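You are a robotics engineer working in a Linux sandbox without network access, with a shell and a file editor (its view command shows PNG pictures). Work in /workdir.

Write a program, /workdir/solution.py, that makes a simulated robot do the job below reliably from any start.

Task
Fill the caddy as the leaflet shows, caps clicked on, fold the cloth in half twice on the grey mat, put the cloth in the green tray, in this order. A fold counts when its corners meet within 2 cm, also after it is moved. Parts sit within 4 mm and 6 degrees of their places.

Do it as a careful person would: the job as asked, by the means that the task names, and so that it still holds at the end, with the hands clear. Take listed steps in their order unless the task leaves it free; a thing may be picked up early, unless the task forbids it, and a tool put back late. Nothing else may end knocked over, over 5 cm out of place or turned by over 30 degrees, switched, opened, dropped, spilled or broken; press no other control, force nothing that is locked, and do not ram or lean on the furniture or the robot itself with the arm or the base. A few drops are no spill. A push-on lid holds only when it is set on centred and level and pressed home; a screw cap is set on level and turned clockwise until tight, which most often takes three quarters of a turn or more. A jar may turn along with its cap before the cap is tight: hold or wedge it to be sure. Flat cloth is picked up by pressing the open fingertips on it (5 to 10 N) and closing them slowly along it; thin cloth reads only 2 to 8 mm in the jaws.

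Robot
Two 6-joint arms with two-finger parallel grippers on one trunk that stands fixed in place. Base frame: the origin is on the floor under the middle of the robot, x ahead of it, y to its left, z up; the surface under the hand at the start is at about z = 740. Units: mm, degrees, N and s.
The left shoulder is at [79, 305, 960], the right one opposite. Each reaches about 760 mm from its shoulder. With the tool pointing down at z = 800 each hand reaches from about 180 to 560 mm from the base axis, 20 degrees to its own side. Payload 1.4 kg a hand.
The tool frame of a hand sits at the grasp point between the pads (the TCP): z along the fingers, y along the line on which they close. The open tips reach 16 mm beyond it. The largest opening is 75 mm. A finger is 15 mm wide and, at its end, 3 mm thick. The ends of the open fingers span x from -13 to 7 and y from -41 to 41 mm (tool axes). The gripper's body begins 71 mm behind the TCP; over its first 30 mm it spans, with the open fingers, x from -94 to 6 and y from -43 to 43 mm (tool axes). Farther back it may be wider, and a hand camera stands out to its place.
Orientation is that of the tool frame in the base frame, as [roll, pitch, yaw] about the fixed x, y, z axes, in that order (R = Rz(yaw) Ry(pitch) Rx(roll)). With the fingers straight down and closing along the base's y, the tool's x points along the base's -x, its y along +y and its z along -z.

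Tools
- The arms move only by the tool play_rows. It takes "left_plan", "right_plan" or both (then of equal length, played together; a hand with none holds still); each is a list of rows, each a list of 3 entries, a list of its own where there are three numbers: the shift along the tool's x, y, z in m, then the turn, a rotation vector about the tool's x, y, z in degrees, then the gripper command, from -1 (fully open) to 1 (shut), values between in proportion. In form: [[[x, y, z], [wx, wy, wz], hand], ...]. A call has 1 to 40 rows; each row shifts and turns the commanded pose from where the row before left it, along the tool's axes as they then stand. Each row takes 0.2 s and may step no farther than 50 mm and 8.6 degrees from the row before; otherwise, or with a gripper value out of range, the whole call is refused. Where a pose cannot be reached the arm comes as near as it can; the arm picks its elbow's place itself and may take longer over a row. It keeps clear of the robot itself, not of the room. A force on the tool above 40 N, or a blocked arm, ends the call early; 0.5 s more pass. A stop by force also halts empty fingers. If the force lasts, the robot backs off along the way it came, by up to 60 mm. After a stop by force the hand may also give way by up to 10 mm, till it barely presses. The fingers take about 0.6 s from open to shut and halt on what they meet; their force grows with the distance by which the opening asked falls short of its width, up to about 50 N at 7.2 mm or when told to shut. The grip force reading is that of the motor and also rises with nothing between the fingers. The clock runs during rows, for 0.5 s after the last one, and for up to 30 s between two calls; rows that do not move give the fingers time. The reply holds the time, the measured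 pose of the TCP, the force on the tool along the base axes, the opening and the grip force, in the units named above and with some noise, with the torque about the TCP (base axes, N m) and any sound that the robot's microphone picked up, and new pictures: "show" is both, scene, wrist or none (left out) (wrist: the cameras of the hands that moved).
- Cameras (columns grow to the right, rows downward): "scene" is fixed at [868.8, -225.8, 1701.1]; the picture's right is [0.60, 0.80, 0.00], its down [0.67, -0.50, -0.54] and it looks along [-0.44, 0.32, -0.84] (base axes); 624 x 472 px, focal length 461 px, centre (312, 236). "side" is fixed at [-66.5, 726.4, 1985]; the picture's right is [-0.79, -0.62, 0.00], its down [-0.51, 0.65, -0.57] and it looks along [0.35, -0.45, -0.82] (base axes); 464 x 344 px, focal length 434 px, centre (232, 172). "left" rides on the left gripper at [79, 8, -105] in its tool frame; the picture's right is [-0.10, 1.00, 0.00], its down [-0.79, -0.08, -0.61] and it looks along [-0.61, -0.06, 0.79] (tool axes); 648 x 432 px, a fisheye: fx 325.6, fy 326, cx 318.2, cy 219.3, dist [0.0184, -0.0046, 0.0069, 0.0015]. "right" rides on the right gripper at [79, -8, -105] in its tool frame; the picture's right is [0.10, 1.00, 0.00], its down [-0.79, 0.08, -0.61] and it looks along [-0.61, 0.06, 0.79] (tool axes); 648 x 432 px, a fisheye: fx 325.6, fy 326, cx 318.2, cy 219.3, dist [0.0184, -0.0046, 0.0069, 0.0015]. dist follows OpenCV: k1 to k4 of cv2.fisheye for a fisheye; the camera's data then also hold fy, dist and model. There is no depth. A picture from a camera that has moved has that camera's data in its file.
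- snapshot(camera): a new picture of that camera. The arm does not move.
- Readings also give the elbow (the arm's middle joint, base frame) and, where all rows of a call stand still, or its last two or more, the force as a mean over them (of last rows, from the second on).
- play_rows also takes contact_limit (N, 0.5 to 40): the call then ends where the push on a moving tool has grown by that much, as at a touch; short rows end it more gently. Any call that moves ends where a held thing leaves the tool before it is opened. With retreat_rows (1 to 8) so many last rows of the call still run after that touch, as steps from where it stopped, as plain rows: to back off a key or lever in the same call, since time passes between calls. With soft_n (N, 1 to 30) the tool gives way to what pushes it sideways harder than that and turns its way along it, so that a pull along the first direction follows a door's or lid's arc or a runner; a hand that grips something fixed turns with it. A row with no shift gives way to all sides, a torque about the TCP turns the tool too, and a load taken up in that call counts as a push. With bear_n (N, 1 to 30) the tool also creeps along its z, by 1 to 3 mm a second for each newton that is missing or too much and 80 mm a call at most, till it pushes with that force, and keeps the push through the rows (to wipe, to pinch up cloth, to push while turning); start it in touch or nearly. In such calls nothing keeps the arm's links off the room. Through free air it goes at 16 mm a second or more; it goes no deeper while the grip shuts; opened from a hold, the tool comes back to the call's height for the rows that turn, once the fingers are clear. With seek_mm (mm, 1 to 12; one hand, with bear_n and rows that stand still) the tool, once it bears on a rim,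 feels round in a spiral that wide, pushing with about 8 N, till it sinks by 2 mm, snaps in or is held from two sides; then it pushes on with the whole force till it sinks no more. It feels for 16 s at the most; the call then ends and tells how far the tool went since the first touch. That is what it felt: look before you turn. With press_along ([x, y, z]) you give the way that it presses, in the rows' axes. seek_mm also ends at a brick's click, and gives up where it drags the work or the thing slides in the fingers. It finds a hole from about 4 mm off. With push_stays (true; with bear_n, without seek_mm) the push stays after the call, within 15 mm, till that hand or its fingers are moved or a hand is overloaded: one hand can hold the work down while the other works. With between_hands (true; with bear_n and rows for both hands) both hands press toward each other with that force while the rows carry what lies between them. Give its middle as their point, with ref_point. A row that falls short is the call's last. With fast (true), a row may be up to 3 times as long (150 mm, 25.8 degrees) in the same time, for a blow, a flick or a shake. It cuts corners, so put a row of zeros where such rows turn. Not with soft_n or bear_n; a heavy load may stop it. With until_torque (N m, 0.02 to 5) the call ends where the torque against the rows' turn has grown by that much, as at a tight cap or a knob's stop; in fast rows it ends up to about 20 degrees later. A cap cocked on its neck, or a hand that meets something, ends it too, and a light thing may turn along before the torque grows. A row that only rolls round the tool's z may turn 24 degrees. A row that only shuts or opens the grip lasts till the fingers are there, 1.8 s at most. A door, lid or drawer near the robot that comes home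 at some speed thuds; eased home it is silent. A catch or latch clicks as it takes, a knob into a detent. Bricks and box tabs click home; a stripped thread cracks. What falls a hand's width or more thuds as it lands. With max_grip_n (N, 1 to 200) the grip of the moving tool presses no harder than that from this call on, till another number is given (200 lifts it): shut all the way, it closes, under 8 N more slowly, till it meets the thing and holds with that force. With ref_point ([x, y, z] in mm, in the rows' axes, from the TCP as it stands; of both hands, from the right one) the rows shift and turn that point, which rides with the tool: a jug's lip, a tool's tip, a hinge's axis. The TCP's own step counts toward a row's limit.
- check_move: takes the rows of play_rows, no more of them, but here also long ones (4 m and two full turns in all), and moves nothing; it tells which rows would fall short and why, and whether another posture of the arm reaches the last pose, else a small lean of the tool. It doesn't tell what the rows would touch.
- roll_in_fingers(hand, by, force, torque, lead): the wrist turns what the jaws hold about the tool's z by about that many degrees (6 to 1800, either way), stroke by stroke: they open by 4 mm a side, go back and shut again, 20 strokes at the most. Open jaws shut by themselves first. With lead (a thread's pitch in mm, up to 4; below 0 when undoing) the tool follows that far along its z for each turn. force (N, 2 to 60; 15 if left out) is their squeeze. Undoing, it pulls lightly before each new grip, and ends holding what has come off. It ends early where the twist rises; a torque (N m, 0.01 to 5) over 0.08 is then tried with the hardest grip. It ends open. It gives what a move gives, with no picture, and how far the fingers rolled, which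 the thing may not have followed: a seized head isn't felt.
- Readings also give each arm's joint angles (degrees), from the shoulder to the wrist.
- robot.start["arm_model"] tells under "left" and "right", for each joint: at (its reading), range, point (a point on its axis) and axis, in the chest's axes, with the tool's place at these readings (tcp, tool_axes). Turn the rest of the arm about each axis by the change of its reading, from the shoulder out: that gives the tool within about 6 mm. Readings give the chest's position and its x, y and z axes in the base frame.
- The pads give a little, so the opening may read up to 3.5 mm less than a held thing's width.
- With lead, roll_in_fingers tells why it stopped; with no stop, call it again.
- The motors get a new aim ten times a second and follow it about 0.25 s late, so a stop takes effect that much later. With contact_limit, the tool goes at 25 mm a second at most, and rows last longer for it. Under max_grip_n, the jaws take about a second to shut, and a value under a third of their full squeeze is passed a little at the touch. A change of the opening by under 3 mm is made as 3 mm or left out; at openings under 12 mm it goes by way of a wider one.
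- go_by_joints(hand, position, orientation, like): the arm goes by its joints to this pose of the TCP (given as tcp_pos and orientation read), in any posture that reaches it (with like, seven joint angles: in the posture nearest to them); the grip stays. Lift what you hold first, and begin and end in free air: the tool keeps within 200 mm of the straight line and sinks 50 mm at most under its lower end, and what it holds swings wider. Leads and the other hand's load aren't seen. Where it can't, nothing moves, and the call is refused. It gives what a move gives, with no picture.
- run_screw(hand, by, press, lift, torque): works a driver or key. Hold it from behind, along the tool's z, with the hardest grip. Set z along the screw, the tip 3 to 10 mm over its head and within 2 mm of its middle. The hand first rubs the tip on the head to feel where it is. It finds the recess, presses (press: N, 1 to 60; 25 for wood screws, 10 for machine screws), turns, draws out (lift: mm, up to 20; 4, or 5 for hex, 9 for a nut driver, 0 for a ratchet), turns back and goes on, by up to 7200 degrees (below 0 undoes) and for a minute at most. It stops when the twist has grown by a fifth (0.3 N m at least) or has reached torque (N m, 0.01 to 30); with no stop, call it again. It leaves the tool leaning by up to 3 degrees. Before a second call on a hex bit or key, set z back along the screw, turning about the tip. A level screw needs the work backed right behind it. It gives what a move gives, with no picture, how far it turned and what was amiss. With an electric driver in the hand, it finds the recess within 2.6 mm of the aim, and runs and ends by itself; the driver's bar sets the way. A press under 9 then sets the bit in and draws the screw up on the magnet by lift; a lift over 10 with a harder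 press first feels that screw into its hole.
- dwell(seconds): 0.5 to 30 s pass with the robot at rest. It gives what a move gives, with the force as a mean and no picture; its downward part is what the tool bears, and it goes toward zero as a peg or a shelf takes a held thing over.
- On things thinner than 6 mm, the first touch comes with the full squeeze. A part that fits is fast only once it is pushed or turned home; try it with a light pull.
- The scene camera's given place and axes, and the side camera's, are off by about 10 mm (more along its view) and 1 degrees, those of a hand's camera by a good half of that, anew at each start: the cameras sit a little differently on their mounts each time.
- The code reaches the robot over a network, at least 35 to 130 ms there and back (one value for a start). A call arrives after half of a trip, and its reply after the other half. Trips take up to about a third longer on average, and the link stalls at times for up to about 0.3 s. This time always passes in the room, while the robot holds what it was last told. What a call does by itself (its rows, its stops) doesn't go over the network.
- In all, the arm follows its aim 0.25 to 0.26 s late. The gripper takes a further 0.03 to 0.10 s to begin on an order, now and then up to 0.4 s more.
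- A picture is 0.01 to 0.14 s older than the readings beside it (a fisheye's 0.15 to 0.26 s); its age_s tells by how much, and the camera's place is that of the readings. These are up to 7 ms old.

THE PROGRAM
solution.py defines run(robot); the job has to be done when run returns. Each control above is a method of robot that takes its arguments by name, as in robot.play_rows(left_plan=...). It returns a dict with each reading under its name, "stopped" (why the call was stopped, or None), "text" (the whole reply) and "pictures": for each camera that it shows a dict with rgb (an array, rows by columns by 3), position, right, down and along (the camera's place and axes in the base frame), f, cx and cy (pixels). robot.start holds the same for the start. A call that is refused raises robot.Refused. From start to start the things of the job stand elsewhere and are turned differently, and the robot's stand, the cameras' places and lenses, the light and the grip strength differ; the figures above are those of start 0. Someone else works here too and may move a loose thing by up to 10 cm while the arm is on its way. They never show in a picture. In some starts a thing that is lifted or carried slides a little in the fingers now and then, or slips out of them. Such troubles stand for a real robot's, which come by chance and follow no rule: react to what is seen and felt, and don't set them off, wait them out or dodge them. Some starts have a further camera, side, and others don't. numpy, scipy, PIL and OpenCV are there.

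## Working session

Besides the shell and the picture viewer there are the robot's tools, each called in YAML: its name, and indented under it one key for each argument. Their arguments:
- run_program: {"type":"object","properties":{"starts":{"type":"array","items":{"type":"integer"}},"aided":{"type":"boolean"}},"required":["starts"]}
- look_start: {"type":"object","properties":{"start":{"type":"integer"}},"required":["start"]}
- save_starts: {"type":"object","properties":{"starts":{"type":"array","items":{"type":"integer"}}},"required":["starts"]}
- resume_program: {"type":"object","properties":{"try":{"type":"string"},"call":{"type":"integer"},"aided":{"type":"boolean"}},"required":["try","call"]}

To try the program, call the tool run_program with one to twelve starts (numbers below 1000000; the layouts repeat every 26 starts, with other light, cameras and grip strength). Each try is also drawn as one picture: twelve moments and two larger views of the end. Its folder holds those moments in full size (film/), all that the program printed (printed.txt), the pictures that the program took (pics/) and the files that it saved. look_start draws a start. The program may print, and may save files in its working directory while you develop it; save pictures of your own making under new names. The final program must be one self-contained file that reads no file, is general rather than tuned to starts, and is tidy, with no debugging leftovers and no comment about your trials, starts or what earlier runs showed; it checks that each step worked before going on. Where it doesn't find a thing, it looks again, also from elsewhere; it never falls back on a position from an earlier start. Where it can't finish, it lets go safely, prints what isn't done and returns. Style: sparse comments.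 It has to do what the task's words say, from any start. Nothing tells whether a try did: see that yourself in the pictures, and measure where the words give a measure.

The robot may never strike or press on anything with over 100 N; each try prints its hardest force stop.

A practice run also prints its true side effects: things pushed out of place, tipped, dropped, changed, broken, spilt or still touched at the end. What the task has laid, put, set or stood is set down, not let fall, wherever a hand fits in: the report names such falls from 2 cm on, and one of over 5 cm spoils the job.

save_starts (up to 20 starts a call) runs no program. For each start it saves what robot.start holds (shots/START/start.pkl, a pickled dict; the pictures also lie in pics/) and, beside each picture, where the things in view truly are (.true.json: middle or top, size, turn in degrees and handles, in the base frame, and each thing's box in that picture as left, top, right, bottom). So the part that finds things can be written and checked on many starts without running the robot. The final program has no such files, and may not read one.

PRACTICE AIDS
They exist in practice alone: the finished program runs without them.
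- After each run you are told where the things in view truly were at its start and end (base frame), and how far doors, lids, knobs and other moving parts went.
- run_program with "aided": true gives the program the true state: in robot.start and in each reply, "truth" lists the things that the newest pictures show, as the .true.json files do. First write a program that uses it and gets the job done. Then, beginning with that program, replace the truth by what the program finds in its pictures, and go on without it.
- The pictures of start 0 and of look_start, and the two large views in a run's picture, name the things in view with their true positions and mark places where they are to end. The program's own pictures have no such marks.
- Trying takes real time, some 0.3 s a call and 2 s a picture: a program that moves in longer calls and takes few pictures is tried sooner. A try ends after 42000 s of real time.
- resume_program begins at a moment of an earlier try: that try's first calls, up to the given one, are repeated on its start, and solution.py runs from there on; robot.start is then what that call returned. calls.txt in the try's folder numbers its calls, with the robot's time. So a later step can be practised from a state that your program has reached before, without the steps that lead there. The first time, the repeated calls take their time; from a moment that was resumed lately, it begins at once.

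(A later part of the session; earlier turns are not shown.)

View /workdir/tmp/a.png

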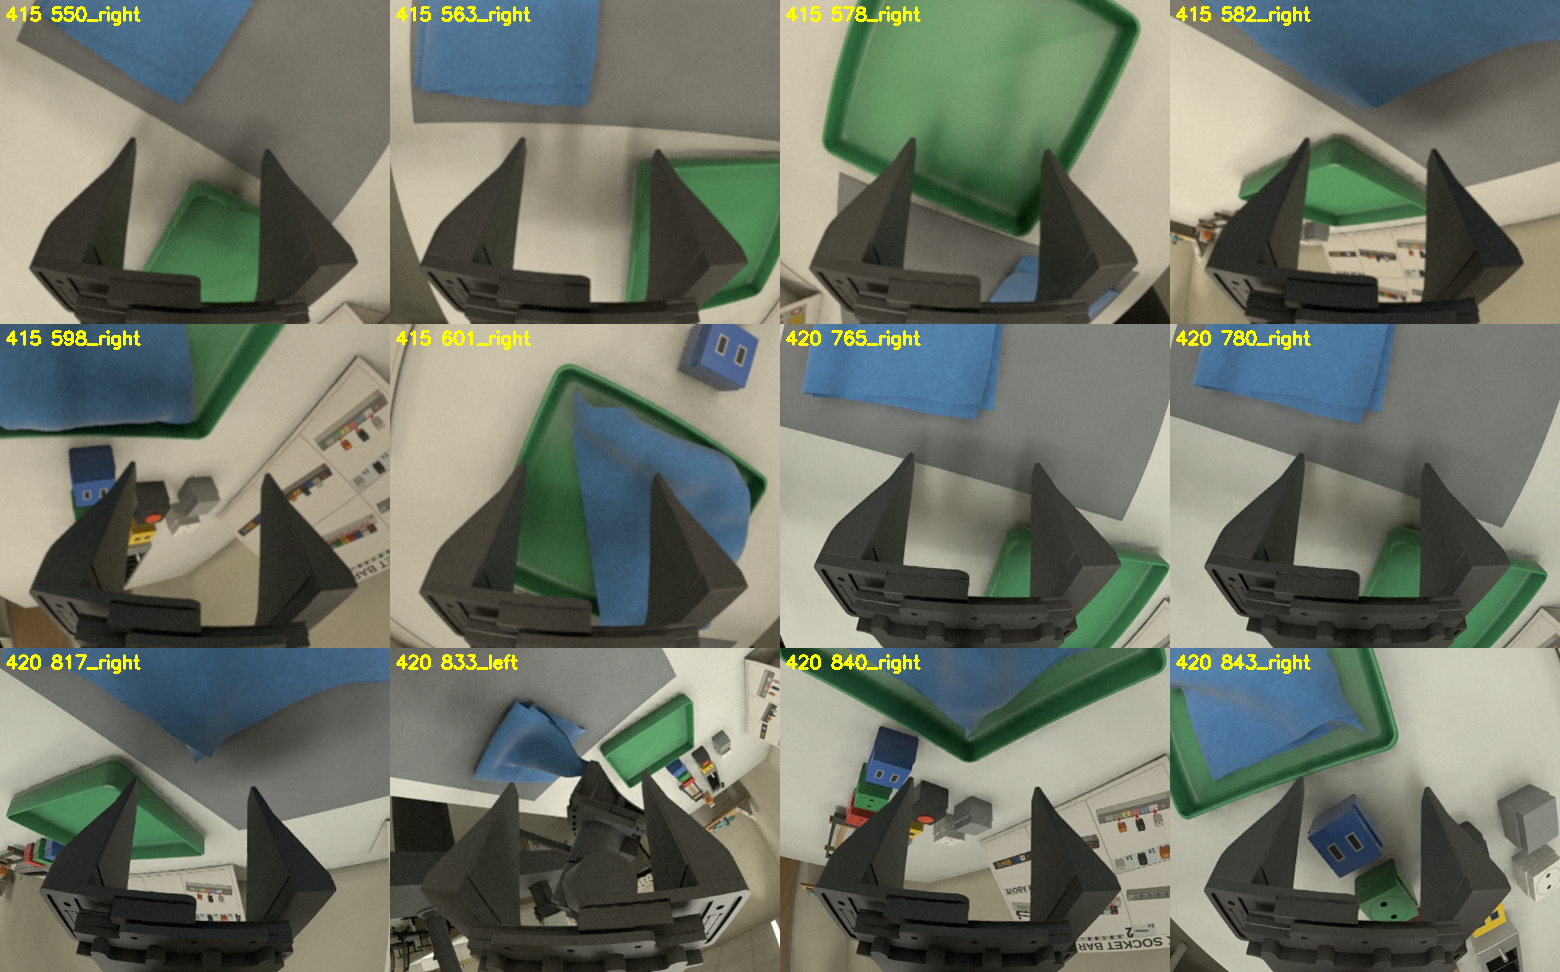

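```bash
cd /workdir && cat t166.py; cat dev/cdbg.py | head -80; grep -n -A14 "stack" runs/216_start*/out.txt | head -24 | cut -c1-220
```

```text
import glob,re,sys,numpy as np
rows=[]
for d in sorted(sum([glob.glob(f'runs/{p}_start*') for p in sys.argv[1:]],[])):
    try: L=[re.sub(r' +',' ',l).strip() for l in open(d+'/out.txt',errors='ignore')]
    except: continue
    G=lambda t:[l for l in L if l.startswith(t)]
    g,f,s,dn,e=G('gripped'),G('freed'),G('stack'),G('down'),G('STOW')
    if not g or not f or not s or 'SPREAD' not in s[0]: continue
    def uv(l):
        if 'SPREAD' not in l: return 'LOST S999'
        P=[np.array(p.split(','),float) for p in l.split('|')[1:4]];m=re.search(r'SPREAD (\d+) xy (\d+)',l)
        return '|'.join('%d,%d,%d'%(round((p[0]-p[1])*.707),round((p[0]+p[1])*.707),p[2]) for p in P)+' S'+m[1]
    S=lambda l:int(uv(l).split('S')[-1])
    m=re.search(r'err (\S+),(\S+)',s[-1]);u=(float(m[1])-float(m[2]))*.707;v=(float(m[1])+float(m[2]))*.707
    pc=G('pinch')[-1].split()
    rows.append((S(s[0]),S(e[-1]) if e else 999,d[5:].replace('_start','.'),len(s),uv(s[0]),'e%.0f,%.0f'%(u,v),'t'+pc[3],'op',g[-1].split()[-1],dn[-1].split()[-1],'G',uv(g[-1]),'F',uv(f[-1]),'p' if G('patted') else '-','E',uv(e[-1]) if e else '-'))
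print(len(rows),'F2<20:',sum(r[0]<20 for r in rows),'of them end<20',sum(r[0]<20 and r[1]<20 for r in rows),'; F2>=20 and end<20',sum(r[0]>=20 and r[1]<20 for r in rows))
for r in sorted(rows):
    if r[0]<20 and r[1]>=18: print(*r[2:])
print(sorted((float(r[8]),r[1]) for r in rows if float(r[8])>2.9))
print('-----')
D=[]
for r in rows:
    P=np.array([p.split(',') for p in r[4].split()[0].split('|')],float)
    F=int(r[13].split('S')[-1]); D.append((*P.ravel(),r[1] if r[1]<999 or F==999 else F,F,int(r[11].split('S')[-1])))
D=np.array(D); D=D[np.abs(D[:,[1,4,7]]).max(1)<16]
def show(name,x,edges):
    print(name,' '.join('[%g,%g) n%d bad%d med%.0f G%.0f;'%(a,b,m.sum(),(D[m,9]>=19).sum(),np.median(D[m,9]),np.median(D[m,11])) for a,b in zip(edges,edges[1:]) for m in [(x>=a)&(x<b)] if m.any()))
show('c0u',D[:,0],[-20,-6,-3,0,3,6,9,30]);show('c1u',D[:,3],[-20,-7,-5,-3,-1,1,30]);show('c3u',D[:,6],[-30,-12,-8,-6,-4,-2,0,30]);show('c3z',D[:,8],[0,6,8,10,12,40])
show('|c0v-c1v|',np.abs(D[:,1]-D[:,4]),[0,4,8,12,16,40]);show('c1v',D[:,4],[-20,-7,-3,2,7,20])
m=(D[:,0]<4)&(D[:,3]<0)&(D[:,8]<13);print(m.sum(),sorted(zip(D[m,6].astype(int).tolist(),D[m,9].astype(int).tolist())))
def _corners(self):
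    T = self.robot.truth
    if 'cloth' not in T or 'grey mat' not in T: return None
    m = T['grey mat']['top']; C = (self.mat * flat(m[0], m[1], MAT).inv()).carry(np.array(T['cloth']['own_corners'], float))
    if not hasattr(self, 'c0'): self.c0 = int(np.argmax(C[:, 1] - C[:, 0]))
    return np.roll(C, -self.c0, 0)[::-1 if hasattr(self, 'flipped') else 1]
def _tell(self, tag, seen=None, view=None):
    C = _corners(self); s = ''
    if view is not None: cv2.imwrite('v_%03d_%s.jpg' % (self.robot.n, tag.replace(' ', '-')), view.rgb[..., ::-1])
    if C is None: return log(tag, self.robot.n, seen)
    f = lambda c: '%4.0f,%4.0f,%3.0f|' % tuple(c @ getattr(self, 'turned', np.eye(3))); t = self.robot.truth['cloth']
    if seen is not None: s = 'err ' + ' '.join('%.1f,%.1f' % tuple((p - C[norm(C - p).argmin()])[:2]) for p in np.atleast_2d(seen))
    elif view is not None and tag[:3] in ('nea', 'far', 'end'): s = 'UNSEEN'
    two = norm(C[0] - C[1]) < 150
    log('%-12s %3d c3 %s' % (tag, self.robot.n, f(self.mat.inv().carry(C[3:])[0])), f(C[0] - C[2 if two else 3]), *((f(C[1] - C[2]), f(C[3] - C[2]), 'SPREAD %.0f xy %.0f' % (max(norm(p - q) for p, q in combinations(C, 2)), max(norm((p - q)[:2]) for p, q in combinations(C, 2)))) if two else (f(C[1] - C[2]), '%.0f %.0f' % (norm(C[0] - C[1]), norm(C[2] - C[3])))),
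        'top %.0f' % (t['top_z'] - MAT), '%.1f %.1f' % (self.left.opening, self.right.opening), s)
def _fingers(self, arm, way):
    T = arm.tool(); f = T.carry(fingertip(T.R) + np.array([[0, 1, 0], [0, -1, 0]]) * arm.opening / 2); f = f[np.argsort(f @ way)]
    if arm.opening > 15:
        self._f0 = f; C = _corners(self)
        if C is not None: log('     pin', *[(np.array([way, np.cross(UP, way)]) @ (f[1] - c)).round() for c in C if norm(c - f[0]) < 50][:2])
    else: log('     pinch', arm.side, 'tilt %.0f z %.1f %.1f -> %.1f inner slid %.1f opening %.1f' % (np.degrees(np.arccos(-T.R[2, 2])), *(self._f0[:, 2] - MAT), f[0, 2] - MAT, (f[1] - self._f0[1]) @ way, arm.opening))
Motion.tell, Motion.fingers, Motion.corners = _tell, _fingers, _corners
_K = {}
def K(name, default): return _K.get(name, default)
def pick_variant():
    V = eval(open('/workdir/tmp/variants').read()); k = 0
    if isinstance(V, dict): V = [v for S, v in V.items() if int(os.getcwd().split('start')[-1].split('_')[0]) in S] or [{}]
    while True:
        try: os.mkdir('/workdir/tmp/lock/%d' % k + isinstance(V, tuple) * os.getcwd().split('start')[-1].split('_')[0].rjust(6, '_')); break
        except FileExistsError: k += 1
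    _K.update(V[k % len(V)]); log('VARIANT', _K)

def _say(self, tag, arm, corner, way):
    C = _corners(self)
    if C is None: return
    F = np.array([way, np.cross(UP, way), UP]); C = (C[[2, 1, 0, 3] if norm(C[0] - C[1]) < 150 else [3, 0]] - corner) @ F.T
    T = arm.tool(); f = T.carry(fingertip(T.R) + np.array([[0, 1, 0], [0, -1, 0]]) * arm.opening / 2); f = (f[np.argsort(f @ way)] - corner) @ F.T
    log('.%-6s' % tag, '%.0f %.0f %.1f %.1f #' % (*f[0], f[1, 2]), '|'.join('%.0f %.0f %.0f' % tuple(c) for c in C), arm.opening)
Motion.say = _say
def _trial(b):
    arm = b.right; corner, edges = b.stack; depth = K('depth', 42); way = -unit(sum(edges)); b.shot('x'); C = b.corners(); corner = level(C[2])
    say = lambda tag: (cv2.imwrite('v_%03d_%s.jpg' % (b.robot.n, tag), b.look(arm).rgb[..., ::-1]), b.say(tag, arm, corner, way))
    out = 5 - min((C - corner) @ way); arm.facing = -1
    tool = b.astride(arm, corner, way, -1, depth, 4, out)
    b.hover(arm, tool, depth + out); say('before'); b.scoop(arm, tool, way, 4)
    b.carry({arm: [arm.tool().shifted(22 * UP + 5 * way), b.holding(arm, level(arm.grasp + 15 * way, MAT + 50), way)]}, 12); say('up')
    if b.corners()[:, 2].min() < MAT + 25: raise Stuck('missed')
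    spot = level(arm.grasp + 280 * way)
    b.carry({arm: [b.holding(arm, spot - back * way + up * UP, way) for back, up in [(245, 125), (190, 230), (170, 200), (130, 160), (80, 105), (35, 45), (15, 22)]]}, 12)
    b.unroll({arm: (spot, way)}, depth, 4, 3); corner = spot; say('free')
Folder.trial = _trial
def _rear(self, tag, hinges, picture=False):
    for arm, (spot, way) in hinges.items():
        if picture: cv2.imwrite('v_%03d_%s-%s.jpg' % (self.robot.n, tag, arm.side), self.look(arm).rgb[..., ::-1])
        C = _corners(self)
        if C is None: return
        lo, hi = (2, 3) if len(hinges) == 1 else (3, 0) if arm is self.left else (2, 1)
        F = np.array([way, np.cross(UP, way), UP]); f = arm.tool().carry(TIP + np.array([[0, 1, 0], [0, -1, 0]]) * arm.opening / 2); f = f[np.argmin(f @ way)]
        a, c = F @ (f - level(C[lo])), F @ (C[hi] - level(C[lo]))
        log('@c%d %s f%.0f,%.0f t%.0f,%.0f' % (hi, tag, a[0], a[2], c[0], c[2]) + (' v%.0f' % c[1] if tag == 'up' else ''))
Motion.rear = _rear
def _stepwise(self, arm, way, widths, changes):
    C0, order, F = self.corners(), arm.order, np.array([way, np.cross(UP, way), UP])
    for w, c in zip(widths[1:], changes[1:]):
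        with suppress(Slipped): self.play({arm: [order + c] * 2}, [arm.grip, jaw(w)])
        C = self.corners(); log('   step %.0f w %.1f' % (w, arm.opening), 'pin', (F @ (self.tip(arm) + way * arm.opening / 2 - C0[3])).round(), 'c3', (F @ (C[3] - C0[3])).round(), 'c0', (F @ (C[0] - C0[3])).round(), 'dc1', (F @ (C[1] - C0[1]))[:2].round())
        cv2.imwrite('v_%03d_step.jpg' % self.robot.n, self.look(arm).rgb[..., ::-1])
    return self.clinch(arm)
Motion.stepwise = _stepwise
runs/216_start161/out.txt:324:stack        557 c3    8,-161,  6|    1,  -1,  3|   -1,   1,  2|   -1,   3,  5| SPREAD 6 xy 4 top 15 42.0 69.8 err 1.0,0.8 4.4,-2.8
runs/216_start161/out.txt-325-     pin [27. 14.] [27. 12.]
runs/216_start161/out.txt-326-     pinch right tilt 25 z 0.1 -0.7 -> -0.7 inner slid -20.2 opening 2.8
runs/216_start161/out.txt-327-gripped      564 c3    9,-157,  5|    0,   0,  2|   -1,   0,  1|   -3,   2,  4| SPREAD 5 xy 4 top 20 42.0 2.8 
runs/216_start161/out.txt-328-lifted       568 c3   -9,-146, 76|    0,   1,  2|    0,   2,  1|   -2,   3,  3| SPREAD 5 xy 4 top 76 75.0 2.8 
runs/216_start161/out.txt-329-   blue 0.00 21
runs/216_start161/out.txt-330-   drape skew -4 tilt 39
runs/216_start161/out.txt-331-down         570 c3  221,-388, 11|   -1,   1,  3|   -1,   1,  1|   -3,   3,  4| SPREAD 6 xy 4 top 23 75.0 2.8 
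runs/216_start161/out.txt-332-freed        572 c3  225,-387, 25|    5,   3, 11|    6,   1,  0|    6,   7, 11| SPREAD 14 xy 9 top 25 75.0 27.8 
runs/216_start161/out.txt-333-aslant       578 c3  225,-387, 25|    5,   3, 11|    6,   1,  0|    6,   7, 11| SPREAD 14 xy 9 top 25 75.0 75.0 
runs/216_start161/out.txt-334-    height 22 lag 8 -7 [12. 12. 23. 23.]
runs/216_start161/out.txt-335-patted       587 c3  227,-389, 10|   12,   4,  1|   11,   3, -2|   14,   8,  1| SPREAD 17 xy 17 top 19 75.0 0.0 
runs/216_start161/out.txt-336-aslant       593 c3  227,-389, 10|   12,   4,  1|   11,   3, -2|   14,   8,  1| SPREAD 17 xy 17 top 19 75.0 75.0 
runs/216_start161/out.txt-337-    height 8 lag 4 -4 [7. 5. 8. 8.]
runs/216_start161/out.txt-338-   JUMP 599 tray [ 547. -421.  744.] [ 617. -408.  744.]
--
runs/216_start162/out.txt:348:stack        629 c3    3,-144, 14|    3,   0,  9|   -6,  -4,  7|    1,   1, 13| SPREAD 13 xy 10 top 16 74.9 70.0 err 1.2,-5.1 11.1,-7.2
runs/216_start162/out.txt-349-     pin [30.  8.] [40.  5.]
runs/216_start162/out.txt-350-     pinch right tilt 26 z 0.2 -1.0 -> -0.9 inner slid -26.7 opening 2.6
runs/216_start162/out.txt-351-gripped      640 c3    5,-141,  6|    2,  -3,  1|   -3,   3,  1|   -1,  -1,  5| SPREAD 8 xy 8 top 21 74.9 2.6 
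runs/216_start162/out.txt-352-lifted       644 c3   -7,-124, 76|    2,  -2,  2|   -2,   3,  0|   -1,   1,  4| SPREAD 7 xy 6 top 80 74.9 2.6 
runs/216_start162/out.txt-353-   blue 0.00 21
runs/216_start162/out.txt-354-   drape skew -12 tilt 42
runs/216_start162/out.txt-355-down         646 c3  193,-401, 13|    2,  -2,  3|   -2,   3,  1|   -0,   1,  5| SPREAD 7 xy 6 top 22 74.9 2.6 
```

```bash
cd /workdir && cat > t198.py <<'EOF'
import glob,re,sys,numpy as np
rows=[]
for d in sorted(glob.glob('runs/*_start*')):
    if int(d[5:8])<int(sys.argv[1]): continue
    try: L=[re.sub(r' +',' ',l).strip() for l in open(d+'/out.txt',errors='ignore')]
    except: continue
    G=lambda t:[l for l in L if l.startswith(t)]
    g,s,dn,li=G('gripped '),G('stack'),G('down'),G('lifted')
    g=[l for l in g if ' c3 ' in l]
    if not g or not dn or not s or 'SPREAD' not in s[-1]: continue
    def uv(l):
        if 'SPREAD' not in l: return 'LOST S999'
        P=[np.array(p.split(','),float) for p in l.split('|')[1:4]];m=re.search(r'SPREAD (\d+) xy (\d+)',l)
        return '|'.join('%d,%d,%d'%(round((p[0]-p[1])*.707),round((p[0]+p[1])*.707),p[2]) for p in P)+' S'+m[1]
    S=lambda l:int(uv(l).split('S')[-1])
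    m=re.search(r'err (\S+),(\S+)',s[-1]);u=(float(m[1])-float(m[2]))*.707;v=(float(m[1])+float(m[2]))*.707
    pc=G('pinch')[-1].split()
    rows.append(dict(n=d[5:].replace('_start','.'),k=len(s),s=uv(s[-1]),u=u,v=v,tilt=int(pc[3]),z=float(pc[8]),z0=(float(pc[5]),float(pc[6])),g=uv(g[-1]),o=float(g[-1].split()[-1]),od=float(dn[-1].split()[-1]),li=uv(li[-1]) if li else '-',S=S(dn[-1])))
import pickle;pickle.dump(rows,open('tmp/nips.pkl','wb'))
print(len(rows),sum(r['S']>40 for r in rows))
for r in rows:
    if r['S']>25: print(r['n'],r['k'],r['s'],'e%.0f,%.0f'%(r['u'],r['v']),'t',r['tilt'],r['z0'],r['z'],'G',r['g'],r['o'],r['od'],'L',r['li'],'D',r['S'])
U=np.array([r['u'] for r in rows]);print('u',np.percentile(U,[1,5,25,50,75,95,99]).round(1))
for a,b in zip([-20,-4,-2,0,2,3,4,5,6],[-4,-2,0,2,3,4,5,6,20]):
    R=[r for r in rows if a<=r['u']<b and r['k']==1];print(a,b,len(R),sum(r['S']>40 for r in R),end=' ; ')
from collections import Counter
print();print(sorted(Counter((r['o'],) for r in rows).items()))
print(sorted(Counter(round(r['o']-r['od'],1) for r in rows).items()))
EOF
python3 t198.py 160
```

```text
233 18
163.53 1 8,-12,0|-5,1,2|-4,-1,18 S24 e5,-0 t 26 (-2.0, -2.1) -1.8 G -1,0,3|-11,8,2|-25,10,32 S42 2.4 2.4 L -2,1,2|-10,8,-2|-30,4,21 S37 D 34
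163.54 1 5,-36,5|-5,18,1|-1,0,9 S55 e1,1 t 27 (0.7, -0.7) 0.1 G 11,1,-3|-17,17,-3|-9,1,3 S32 3.8 3.8 L 12,-5,-8|-18,9,-18|-9,1,-2 S34 D 36
163.55 1 12,-2,0|-2,9,3|-7,3,6 S21 e-5,2 t 26 (-0.3, -0.9) -1.2 G 16,-1,8|-2,1,1|-10,0,19 S28 2.6 2.4 L 13,-1,13|-2,1,0|-15,4,14 S29 D 110
163.61 1 0,-3,5|5,-9,6|-6,1,7 S15 e6,-0 t 26 (-1.1, -2.1) -2.3 G -3,0,22|-1,-1,1|-18,1,26 S32 2.5 2.5 L -10,1,21|-1,1,1|-26,4,18 S32 D 33
164.49 1 4,-16,1|-3,8,9|-4,1,10 S27 e2,2 t 26 (1.1, 0.1) 0.2 G 5,-1,0|-18,15,19|-12,-4,7 S33 3.0 2.8 L 5,-1,1|-23,16,14|-13,-2,2 S35 D 37
164.59 1 1,-8,1|-5,13,7|-4,1,9 S24 e0,0 t 26 (-0.2, -1.3) -1.3 G 1,1,9|-16,1,15|-10,0,25 S27 3.0 2.2 L -2,2,8|-21,2,9|-18,2,20 S27 D 26
165.76 1 4,-8,6|7,-7,5|-18,-6,15 S27 e2,2 t 26 (0.7, -0.2) -0.4 G 6,-2,9|5,-2,0|-26,-2,19 S36 4.4 4.1 L 3,-1,11|6,-1,2|-30,-1,8 S36 D 36
166.80 1 0,-11,4|-2,4,5|-4,1,6 S15 e1,1 t 26 (-0.2, -0.2) -0.4 G 1,1,1|-1,1,4|-10,0,27 S29 2.9 2.9 L 0,0,1|-2,1,4|-18,1,22 S28 D 29
166.84 1 -11,0,5|-4,-7,7|-7,4,7 S12 e2,2 t 26 (0.4, -0.5) -0.4 G -13,-1,3|-4,1,1|-12,2,3 S13 1.8 1.8 L - D 55
166.85 1 -1,2,4|-4,-4,4|-5,6,15 S17 e2,1 t 27 (-0.7, -1.2) -1.4 G 0,0,6|-6,0,1|-22,2,21 S30 2.7 2.7 L -3,0,5|-6,0,-1|-28,4,14 S31 D 34
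182.124 1 4,-11,0|1,14,9|-6,-1,7 S26 e3,1 t 26 (0.1, -0.9) -1.0 G 1,0,4|4,1,0|-9,1,20 S24 3.2 3.2 L 1,1,4|4,1,1|-16,1,17 S25 D 32
182.125 1 12,-18,0|-8,27,6|-18,21,20 S52 e3,0 t 26 (0.3, -0.7) -0.9 G 12,-1,14|-6,23,7|-25,18,21 S42 2.2 2.0 L - D 40
182.126 1 4,-6,20|-8,4,2|-3,1,16 S23 e2,1 t 26 (-0.8, -0.8) -1.1 G -8,-2,24|-3,0,2|-2,1,20 S25 3.2 2.2 L -15,-4,19|-2,-1,0|-8,-1,17 S24 D 27
182.127 1 -3,-3,5|-3,14,6|-13,5,6 S17 e-2,2 t 26 (0.4, 0.0) -0.1 G -18,1,20|-1,0,2|-24,0,17 S29 2.0 2.0 L - D 28
184.1020 1 6,-6,3|-6,-6,2|4,4,9 S16 e3,0 t 26 (0.1, -0.8) -0.6 G 1,1,1|-13,7,2|3,0,3 S17 3.0 2.7 L 0,0,2|-17,4,1|1,-1,5 S19 D 999
185.1001 1 -2,8,5|1,-6,9|-6,4,10 S14 e2,1 t 26 (0.6, -0.5) -0.6 G -5,-1,26|2,-1,1|-28,-1,34 S44 2.2 2.2 L - D 44
185.1015 1 12,13,1|-6,8,2|-3,8,22 S26 e3,1 t 26 (-1.9, -1.5) -1.7 G -1,2,21|-6,1,0|-8,0,22 S24 5.1 2.9 L -7,1,19|-8,1,-2|-16,-1,18 S24 D 225
186.1020 2 1,-10,1|-9,16,12|1,2,12 S30 e9,6 t 26 (0.2, -1.1) -1.1 G 1,-1,0|-12,12,13|0,0,13 S22 3.0 1.9 L 0,-1,0|-15,22,-4|-5,-1,13 S30 D 31
187.1034 1 10,-13,0|-13,3,1|8,21,2 S34 e3,1 t 26 (1.3, 0.4) 0.4 G 11,-1,13|-13,-2,1|14,14,0 S32 3.8 3.4 L 7,0,16|-13,-1,-3|15,12,-7 S31 D 999
187.1072 1 7,-1,2|-3,1,2|-5,4,8 S14 e2,1 t 26 (0.5, -0.2) -0.5 G 8,-1,12|-10,1,4|-12,-1,31 S33 2.9 2.9 L 5,-1,13|-10,1,-1|-21,0,24 S32 D 35
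189.144 1 11,-3,0|-1,10,0|-4,3,10 S19 e3,1 t 26 (-0.3, -1.0) -1.0 G 11,0,1|1,1,0|-5,-1,21 S26 3.4 3.2 L 9,-1,5|1,1,1|-11,-1,19 S25 D 270
189.149 1 -8,2,3|1,-6,10|-10,3,8 S14 e-1,0 t 27 (0.3, -0.7) -0.8 G -15,1,19|1,0,2|-15,2,21 S26 2.0 2.0 L - D 26
190.1015 2 22,15,8|-4,-1,1|-1,21,17 S31 e11,-7 t 26 (-0.4, -0.1) -2.1 G 27,4,6|-2,-1,1|18,4,0 S30 4.2 3.8 L 23,4,14|-3,-1,0|16,4,5 S30 D 999
191.1000 1 13,-24,0|-19,22,8|-7,3,9 S57 e2,1 t 27 (0.3, -0.4) -0.5 G 18,0,0|-8,33,5|-1,13,3 S43 2.2 2.2 L - D 999
191.1015 1 6,-13,0|-6,2,2|-4,-6,16 S21 e-2,5 t 26 (-1.3, -1.4) -1.5 G 6,0,0|-4,0,2|1,-1,15 S16 3.0 2.5 L 6,0,2|-4,1,1|-4,0,15 S16 D 110
191.1041 1 11,-13,0|-9,9,2|-9,15,18 S39 e2,-2 t 35 (-1.0, -1.2) -1.5 G 4,0,4|-15,-2,1|-2,2,9 S19 3.4 3.1 L 4,0,4|-13,-2,-3|-3,1,8 S20 D 999
200.1006 2 4,-21,16|-28,26,-1|-23,18,20 S60 e3,-17 t 27 (-2.8, -2.6) -3.0 G 5,1,19|-30,28,0|-31,14,19 S48 3.8 3.8 L -1,1,20|-23,27,-11|-32,16,9 S46 D 49
200.1015 1 3,-8,0|-8,2,2|-19,-2,17 S28 e0,-1 t 26 (-1.2, -1.2) -1.7 G -6,0,1|-16,10,2|-28,0,32 S42 1.9 1.9 L - D 32
200.1041 1 8,-8,0|-6,4,2|-8,1,16 S25 e0,-2 t 26 (-1.0, -0.9) -1.5 G 6,1,10|-2,1,2|-21,18,19 S34 2.8 2.8 L 4,2,12|-2,2,1|-31,16,17 S39 D 42
200.1060 1 12,8,0|-5,5,2|-11,15,15 S28 e2,2 t 26 (-0.3, -1.1) -1.3 G 15,1,0|-13,2,15|-16,4,19 S37 3.7 3.7 L 12,1,-1|-16,3,9|-21,5,12 S35 D 36
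208.1041 1 6,12,0|-4,-1,2|-16,11,15 S27 e-1,1 t 26 (-1.1, -1.0) -1.2 G 6,0,2|-3,-1,1|-22,-1,18 S32 4.8 4.2 L 5,1,3|-3,0,0|-27,0,10 S33 D 35
208.1060 1 6,-6,4|-6,-5,2|1,4,6 S12 e3,-1 t 26 (-0.3, -1.2) -1.2 G 4,-2,9|-11,-1,1|-3,0,3 S16 4.1 4.1 L 1,-1,7|-11,0,-5|-4,1,0 S17 D 135
211.152 1 -4,9,4|-3,-3,4|-18,9,17 S26 e0,-0 t 26 (-0.8, -1.2) -1.3 G -4,-1,3|-4,0,2|-27,0,22 S35 2.1 1.8 L - D 35
211.154 1 -2,9,5|0,-4,6|-4,3,16 S17 e3,-2 t 26 (1.0, 0.0) -0.2 G -6,1,3|-1,0,1|-22,4,23 S32 2.1 2.1 L - D 33
211.155 2 2,2,8|0,0,5|-13,13,25 S31 e-0,-5 t 26 (0.2, -1.1) -1.1 G 0,-1,9|-1,-1,6|-23,1,20 S30 4.8 4.8 L -1,-1,4|-1,0,1|-25,1,7 S26 D 32
211.157 2 13,7,16|-1,-1,2|3,14,15 S22 e2,-1 t 26 (-0.4, -0.5) -0.6 G 8,3,16|-5,2,1|1,2,10 S21 4.6 2.8 L 4,1,17|-5,1,-1|-1,1,9 S20 D 999
211.158 1 -2,1,9|-1,-4,10|-18,-1,18 S26 e2,-1 t 26 (-0.5, -1.3) -1.3 G -1,0,3|2,1,2|-22,8,23 S33 2.0 2.0 L - D 38
212.1012 1 -13,-1,4|-4,0,9|-18,-1,7 S20 e0,1 t 26 (0.2, -0.3) -0.4 G -15,1,5|-1,-1,5|-18,1,11 S21 2.0 1.8 L - D 36
212.1036 2 16,-6,7|2,1,2|9,6,6 S19 e4,-6 t 27 (-1.3, -1.5) -1.6 G 17,-4,13|1,-1,3|2,-1,5 S22 3.8 3.8 L 13,-2,17|0,0,2|1,0,4 S22 D 29
212.1041 1 -11,-2,4|-4,16,2|-221,146,3 S265 e-2,0 t 25 (-1.1, -1.4) -1.3 G -12,1,19|-3,0,0|-209,146,7 S255 2.2 2.2 L - D 247
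214.1010 1 3,-16,1|-7,0,3|-8,-4,6 S19 e-0,1 t 30 (-0.9, -1.1) -1.5 G 0,1,5|-7,1,6|-11,-1,25 S27 3.1 2.9 L -1,1,5|-8,1,4|-16,-1,21 S27 D 31
214.1015 2 -37,-26,8|1,-4,0|-183,129,-11 S227 e2,0 t 26 (-1.8, -1.9) -2.0 G -30,-23,-1|-1,0,-2|-177,132,-17 S221 2.1 1.7 L - D 197
214.1037 1 -11,-8,4|-5,9,9|-10,14,8 S23 e1,8 t 26 (-0.5, -0.9) -0.6 G -8,-17,4|2,-1,4|-11,6,6 S24 2.4 2.1 L - D 54
215.1067 1 1,-1,10|-5,-1,2|-10,6,15 S19 e-3,1 t 26 (-0.7, -0.8) -1.0 G -1,1,3|-3,0,1|-15,-4,4 S16 2.9 2.1 L -1,0,3|-3,0,1|-16,-4,0 S17 D 27
u [-3.9 -2.6 -0.1  1.3  2.5  3.8  6. ]
-20 -4 1 1 ; -4 -2 15 1 ; -2 0 42 1 ; 0 2 93 4 ; 2 3 43 4 ; 3 4 22 3 ; 4 5 3 0 ; 5 6 2 0 ; 6 20 1 0 ; 
[((1.8,), 1), ((1.9,), 8), ((2.0,), 22), ((2.1,), 27), ((2.2,), 24), ((2.3,), 12), ((2.4,), 6), ((2.5,), 9), ((2.6,), 6), ((2.7,), 13), ((2.8,), 20), ((2.9,), 22), ((3.0,), 19), ((3.1,), 15), ((3.2,), 5), ((3.3,), 5), ((3.4,), 3), ((3.7,), 1), ((3.8,), 4), ((4.0,), 1), ((4.1,), 2), ((4.2,), 1), ((4.4,), 1), ((4.5,), 1), ((4.6,), 1), ((4.8,), 2), ((5.1,), 1), ((6.3,), 1)]
[(0.0, 121), (0.1, 10), (0.2, 34), (0.3, 32), (0.4, 13), (0.5, 2), (0.6, 1), (0.8, 4), (0.9, 4), (1.0, 3), (1.1, 5), (1.2, 1), (1.3, 1), (1.8, 1), (2.2, 1)]
```

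```bash
cd /workdir && ls runs/219_start420/pics | grep png | tail -22 | sed 's/.png//' | tr '\n' ' '; cat > t199.py <<'EOF'
import sys,glob,json,cv2,numpy as np
from mont import mont
ims=[];N=[]
for a in sys.argv[2:]:
    d,c,ns=a.split(':'); c=np.array(c.split(','),float)
    for n in ns.split(','):
        f=glob.glob('runs/%s/pics/%s_*.png'%(d,n))[0]; J=json.load(open(f[:-3]+'json')); im=cv2.imread(f)
        g=np.linspace(60,-60,360); P=np.dstack([c[0]+g[:,None]+0*g,c[1]+g+0*g[:,None],np.full((360,360),747.)])-J['position']
        Q=P@np.array([J['right'],J['down'],J['along']]).T
        r=np.hypot(Q[...,0],Q[...,1]);t=np.arctan2(r,Q[...,2]);k=J['dist'];t=t*(1+k[0]*t**2+k[1]*t**4+k[2]*t**6+k[3]*t**8)
        w=cv2.remap(im,np.float32(J['cx']+J['f']*t*Q[...,0]/r),np.float32(J['cy']+J['fy']*t*Q[...,1]/r),cv2.INTER_CUBIC)
        ims.append(np.uint8(np.clip(w*(190/np.percentile(w,95)),0,255)));N.append(d[-3:]+' '+n)
mont(ims,int(sys.argv[1]),'tmp/a.png',1,N)
EOF
python3 t199.py 4 219_start413:480,-250:621,636,654 219_start415:480,-205:537,550,563,582 219_start420:480,-105:752,765,780,804,817
```

```text
696_right 718_right 722_left 726_left 735_left 737_left 752_right 765_right 780_right 784_left 800_left 804_right 817_right 833_left 840_right 843_right 846_right 861_right 874_right 888_right 900_left 903_left 
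```

View /workdir/tmp/a.png

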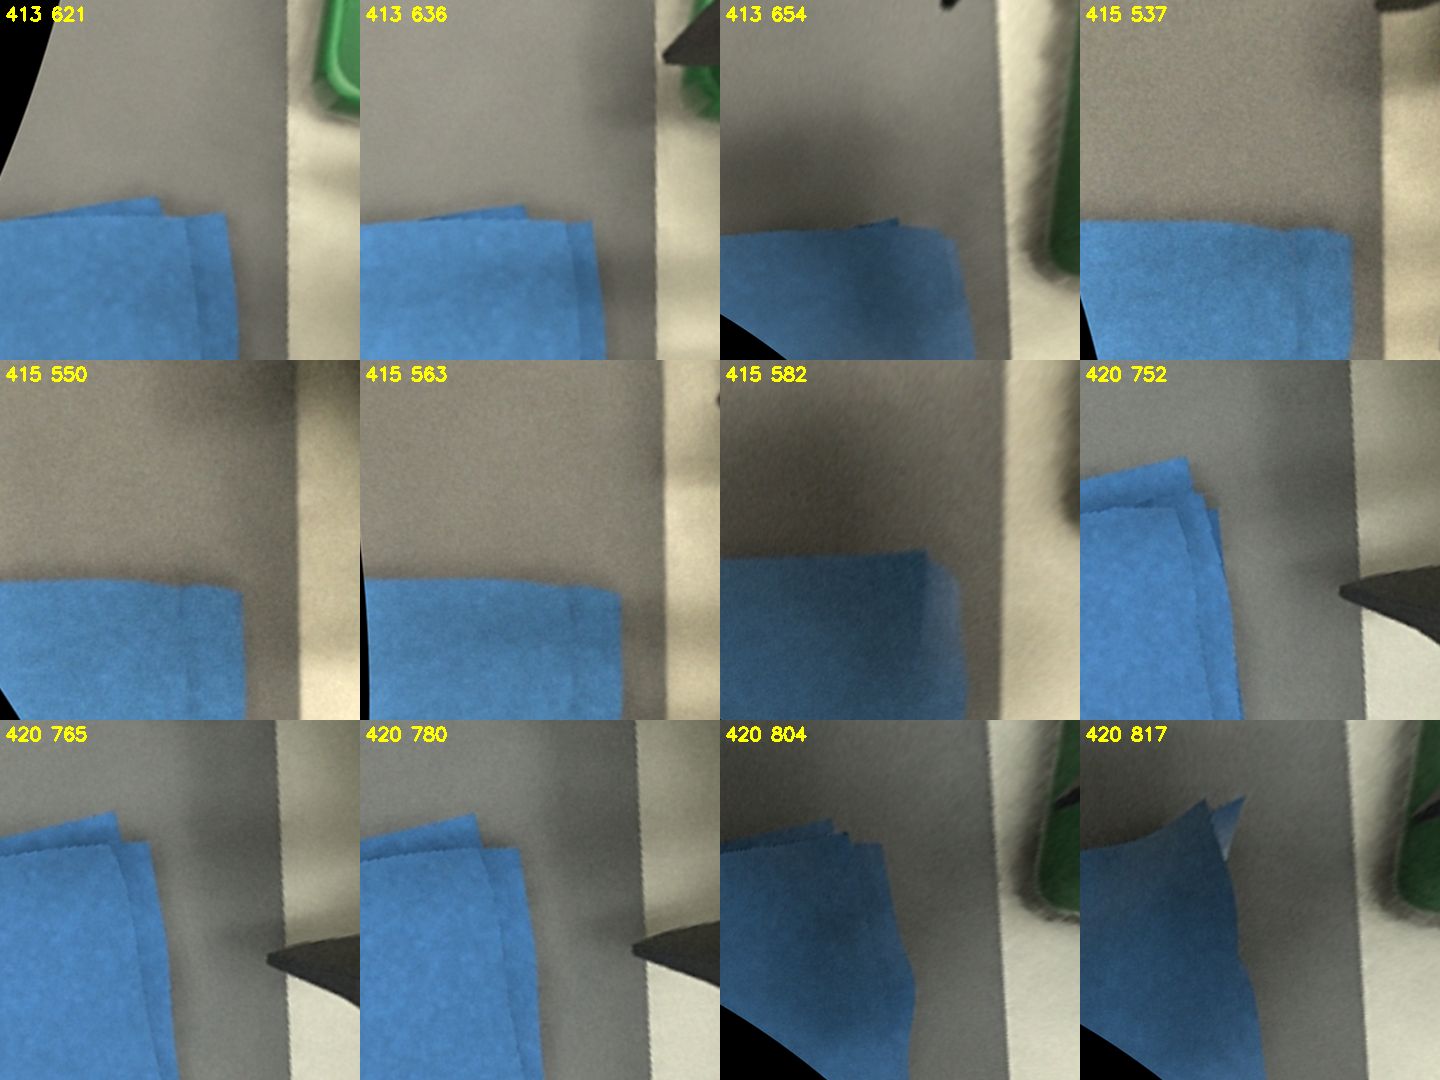

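```bash
cd /workdir && ls runs/219_start415/pics | grep png | tail -56 | head -12| sed 's/.png//' | tr '\n' ' '; python3 t199.py 4 219_start413:450,-260:571,592,606,621 219_start415:470,-215:487,509,525,537 219_start420:480,-115:718,737,752,765
```

```text
440_left 448_right 459_left 460_right 462_left 463_right 465_left 466_right 487_right 491_left 495_left 507_left 
```

View /workdir/tmp/a.png

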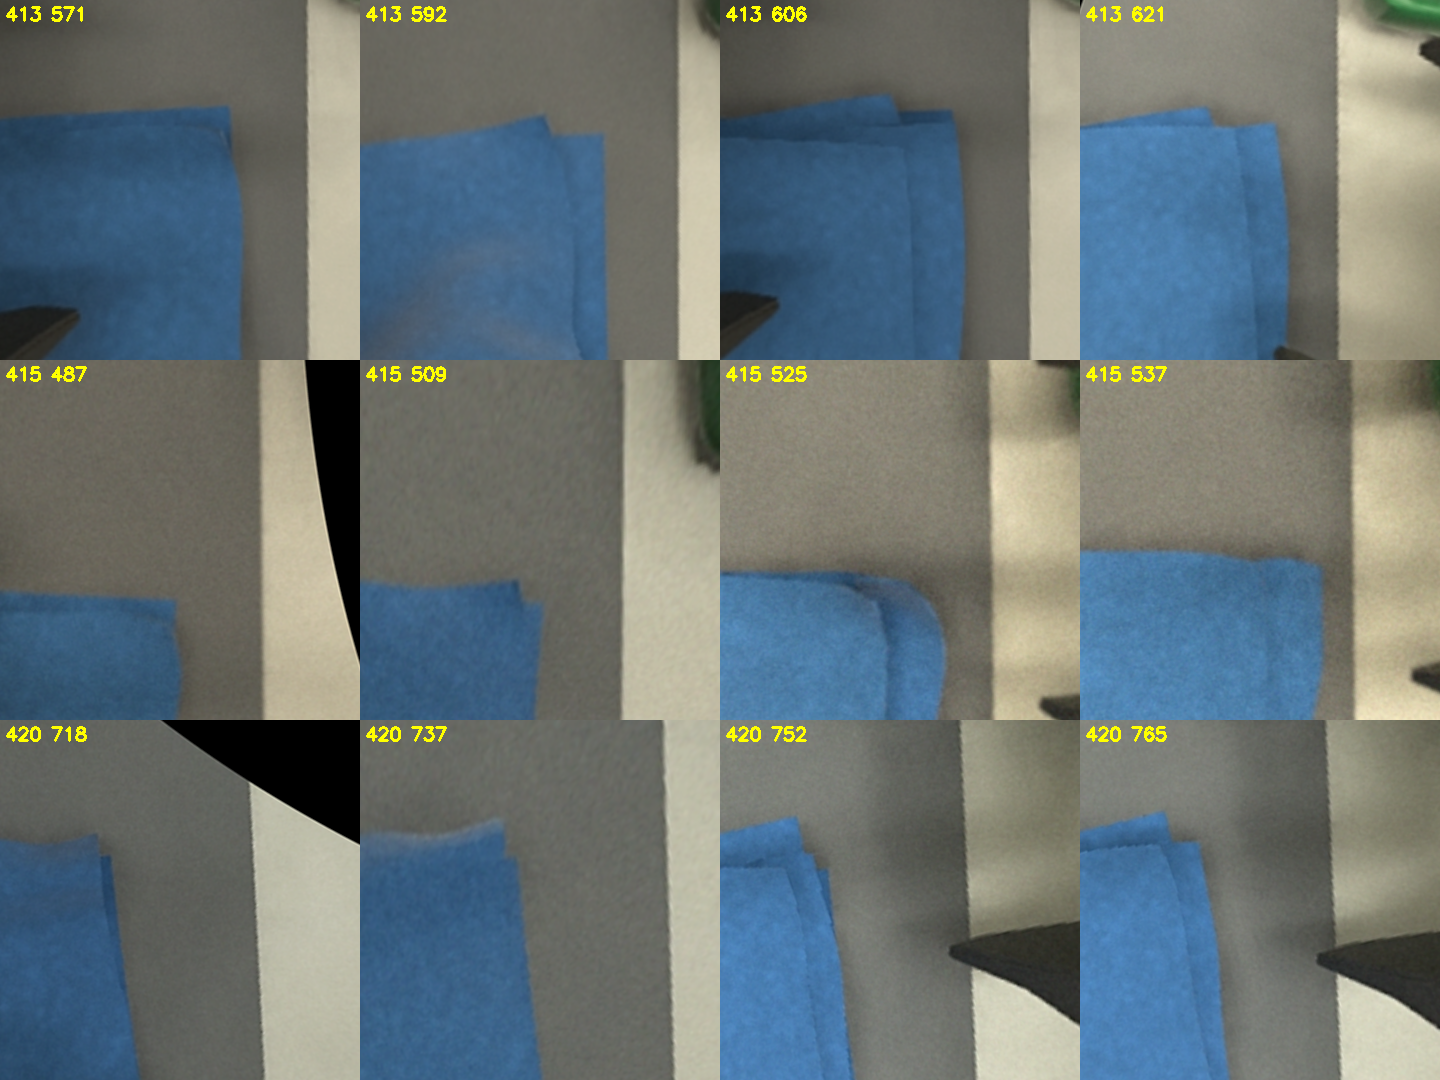

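```bash
cd /workdir && cat > t200.py <<'EOF'
import glob,re,sys,numpy as np
np.set_printoptions(suppress=True,precision=1,linewidth=200)
rows=[];N=[]
num=lambda l:np.array(re.findall(r'-?\d+\.?\d*',l),float)
for d in sorted(glob.glob('runs/*_start*')):
    if int(d[5:8])<int(sys.argv[1]): continue
    try: L=[re.sub(r' +',' ',l).strip() for l in open(d+'/out.txt',errors='ignore')]
    except: continue
    G=lambda t:[l for l in L if l.startswith(t)]
    sh,s,dn,e=G('shifted'),G('stack'),G('down'),G('STOW')
    if not sh or 'None' in sh[0] or not s or 'SPREAD' not in s[0] or not dn: continue
    a=num(sh[0]); m=re.search(r'err (\S+),(\S+)',s[0]); P=np.array([p.split(',') for p in s[0].split('|')[1:4]],float)
    S=lambda l:int(re.search(r'SPREAD (\d+)',l)[1]) if 'SPREAD' in l else 999
    rows.append([*a,float(m[1]),float(m[2]),*P[:,:2].ravel(),S(s[0]),S(dn[-1]),S(e[-1]) if e else 999,'right' in G('site')[0]]);N.append(d[5:].replace('_start','.'))
D=np.array(rows);np.save('tmp/D.npy',D);print(len(D))
def st(n,x): print(n,'mean',x.mean(0),'sd',x.std(0),'5/95',np.percentile(x,5,axis=0),np.percentile(x,95,axis=0))
for nm,m in (('left',D[:,-1]==0),('right',D[:,-1]==1)):
    print(nm,m.sum());E=D[m]
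    st(' ends-c2',-E[:,2:4]);st(' seen-c2',E[:,:2]-E[:,2:4]);st(' c1-c2',E[:,4:6]-E[:,2:4]);st(' stack-c2',E[:,6:8])
c=D[:,4]-D[:,2]
for a,b in zip([-30,-3,0,3,6,9],[-3,0,3,6,9,40]):
    m=(c>=a)&(c<b);print('c1x',a,b,m.sum(),'seen err',(D[m,:2]-D[m,2:4]).mean(0),'stack err',D[m,6:8].mean(0),'c0',D[m,8:10].mean(0),'lost',(D[m,15]>45).sum(),'bad',(D[m,16]>=20).sum())
EOF
python3 t200.py 182
```

```text
79
left 40
 ends-c2 mean [ 1.  -0.9] sd [1.2 1.3] 5/95 [-1. -3.] [3. 0.]
 seen-c2 mean [ 1.8 -1.8] sd [1.8 2.1] 5/95 [ 0. -5.] [5.1 1.1]
 c1-c2 mean [-6.9  5. ] sd [3.4 7.8] 5/95 [-12.  -1.] [ 0. 11.]
 stack-c2 mean [ 0.7 -0.9] sd [1.8 2. ] 5/95 [-2.1 -4.4] [4.7 2. ]
right 39
 ends-c2 mean [ 1.3 -2.3] sd [1.2 4.2] 5/95 [ -1.1 -12.6] [3. 0.]
 seen-c2 mean [ 1.4 -0.2] sd [2.  1.6] 5/95 [-1.  -3.1] [5. 2.]
 c1-c2 mean [-6.6  6.4] sd [4.1 4.4] 5/95 [-15.   -0.1] [-0.8 13.4]
 stack-c2 mean [0.1 0.9] sd [1.6 1.8] 5/95 [-1.8 -1.5] [2.6 3.7]
c1x -30 -3 65 seen err [ 1.1 -1.4] stack err [ 0.1 -0.4] c0 [-2.3  1.2] lost 4 bad 18
c1x -3 0 8 seen err [2.1 0.5] stack err [0.5 1.4] c0 [-1.9 -3.6] lost 1 bad 2
c1x 0 3 6 seen err [5.8 1. ] stack err [3.7 1.8] c0 [ 1.7 -1.3] lost 1 bad 4
c1x 3 6 0 seen err [nan nan] stack err [nan nan] c0 [nan nan] lost 0 bad 0
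c1x 6 9 0 seen err [nan nan] stack err [nan nan] c0 [nan nan] lost 0 bad 0
c1x 9 40 0 seen err [nan nan] stack err [nan nan] c0 [nan nan] lost 0 bad 0/workdir/t200.py:22: RuntimeWarning: Mean of empty slice.
  m=(c>=a)&(c<b);print('c1x',a,b,m.sum(),'seen err',(D[m,:2]-D[m,2:4]).mean(0),'stack err',D[m,6:8].mean(0),'c0',D[m,8:10].mean(0),'lost',(D[m,15]>45).sum(),'bad',(D[m,16]>=20).sum())
numpy/_core/_methods.py:136: RuntimeWarning: invalid value encountered in divide
  ret = um.true_divide(
```

```bash
cd /workdir && cat > t201.py <<'EOF'
import sys,glob,json,cv2,numpy as np
from mont import mont
def rect(f,c,h=45,n=180):
    J=json.load(open(f[:-3]+'json')); im=cv2.imread(f)
    g=np.linspace(h,-h,n); P=np.dstack([c[0]+g[:,None]+0*g,c[1]+g+0*g[:,None],np.full((n,n),747.)])
    Q=(P-J['position'])@np.array([J['right'],J['down'],J['along']]).T
    r=np.hypot(Q[...,0],Q[...,1]);t=np.arctan2(r,Q[...,2]);k=J['dist'];t=t*(1+k[0]*t**2+k[1]*t**4+k[2]*t**6+k[3]*t**8)
    return cv2.remap(im,np.float32(J['cx']+J['f']*t*Q[...,0]/r),np.float32(J['cy']+J['fy']*t*Q[...,1]/r),cv2.INTER_CUBIC),P
def shut(f):
    im=cv2.imread(f).astype(float); return im[290:320,270:295].mean()<45 and im[290:320,340:360].mean()<45 or im[290:320,295:310].mean()<40 and im[290:320,365:380].mean()<40
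ims=[];N=[]
for d in sorted(sum([glob.glob('runs/%s_start*'%r) for r in sys.argv[1:]],[])):
    F=sorted(glob.glob(d+'/pics/*.png'),key=lambda f:int(f.split('/')[-1].split('_')[0]))
    S=[i for i,f in enumerate(F) if i>len(F)-60 and shut(f)]
    if not S: continue
    i=S[-1]
    for f in F[i:i+2]:
        J=json.load(open(f[:-3]+'json'));w,P=rect(f,(500,J['position'][1]-80),260,520);b,g,r=np.moveaxis(w.astype(float),-1,0)
        m=cv2.morphologyEx(np.uint8((b>1.5*r)&(b>1.15*g)&(b>40)),cv2.MORPH_OPEN,np.ones((3,3)));n,lab,st,_=cv2.connectedComponentsWithStats(m)
        if n<2: ims.append(w[:180,:180]);N.append('');continue
        p=P[lab==1+st[1:,4].argmax()];c=p[(.6*p[:,0]-p[:,1]).argmax()]+[-12,12,0];w,_=rect(f,c)
        ims.append(np.uint8(np.clip(w*(200/np.percentile(w[110:,:70,0],90)),0,255)));N.append(d[-3:]+' '+f.split('/')[-1][:-4])
mont(ims,8,'tmp/a.png',1,N)
EOF
python3 t201.py 217 219; cat dev/dbg.py | cut -c1-200 | head -60
```

```text
TRUE_NAME = {'caddy': 'marker caddy', 'eraser': 'board eraser', 'bottle': 'board spray bottle'}
TRUE_MID = {id(CADDY): 23, id(ERASER): 15.5, id(BOTTLE): 58, id(MARKER): 64, id(CAP): 20, id(TRAY): 4}
def _true(self, thing):
    T = self.robot.truth; t = T.get(TRUE_NAME.get(thing.name, thing.name.replace(' cap', ' marker cap'))); m = T.get('grey mat')
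    if t is None or m is None: return None
    return (self.mat * flat(m['top'][0], m['top'][1], MAT).inv()).carry(np.array([t.get('centre') or t['top']], float))[0], t
def _note(self, tag, thing, pose, score=0):
    t = _true(self, thing); c = (pose * Pose(TRUE_MID[id(thing.shape)] * UP)).p
    log('   ', tag, thing.name, '%.2f' % score, 'moved', c - (thing.pose * Pose(TRUE_MID[id(thing.shape)] * UP)).p, *(('err', c - t[0], 'tilt', t[1].get('tilt')) if t else ()))
def _crop(self, view, spot, tag):
    cv2.imwrite('c_%03d_%s.jpg' % (self.robot.n, tag), view.rgb[..., ::-1])
def _desc(self, st):
    q = st.arm.joints(st.tool); return '%s tilt %.0f q5 %.0f q6 %.0f' % (st.arm.side, np.degrees(np.arccos(-st.tool.R[2, 2])), q[4], q[5])
def _shot(self, tag, cam='scene'):
    r = self.robot.snapshot(camera=cam); cv2.imwrite('s_%03d_%s.png' % (self.robot.n, tag), r['pictures'][cam]['rgb'][..., ::-1])
Motion.note, Motion.crop, Motion.desc, Motion.shot, Motion.true = _note, _crop, _desc, _shot, _true
Motion.mark = lambda self, tag: checkpoint(self, tag.replace(' ', '-'))
_look, _states = Motion.look, []
def _logged_look(self, arm):
    v = _look(self, arm)
    if not _states: _states.append(open('states.pkl', 'wb'))
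    pickle.dump((self.robot.n, arm.side, [(a.q, a.opening, a.held and a.held.name, a.hold and (a.hold.p, a.hold.R)) for a in self.arms],
                 {t.name: (t.pose.p, t.pose.R, t.base and t.base.name) for t in self.things if t.pose}, self.robot.truth.get('cloth')), _states[0]); _states[0].flush()
    return v
Motion.look = _logged_look
Lens.level = 170.
```

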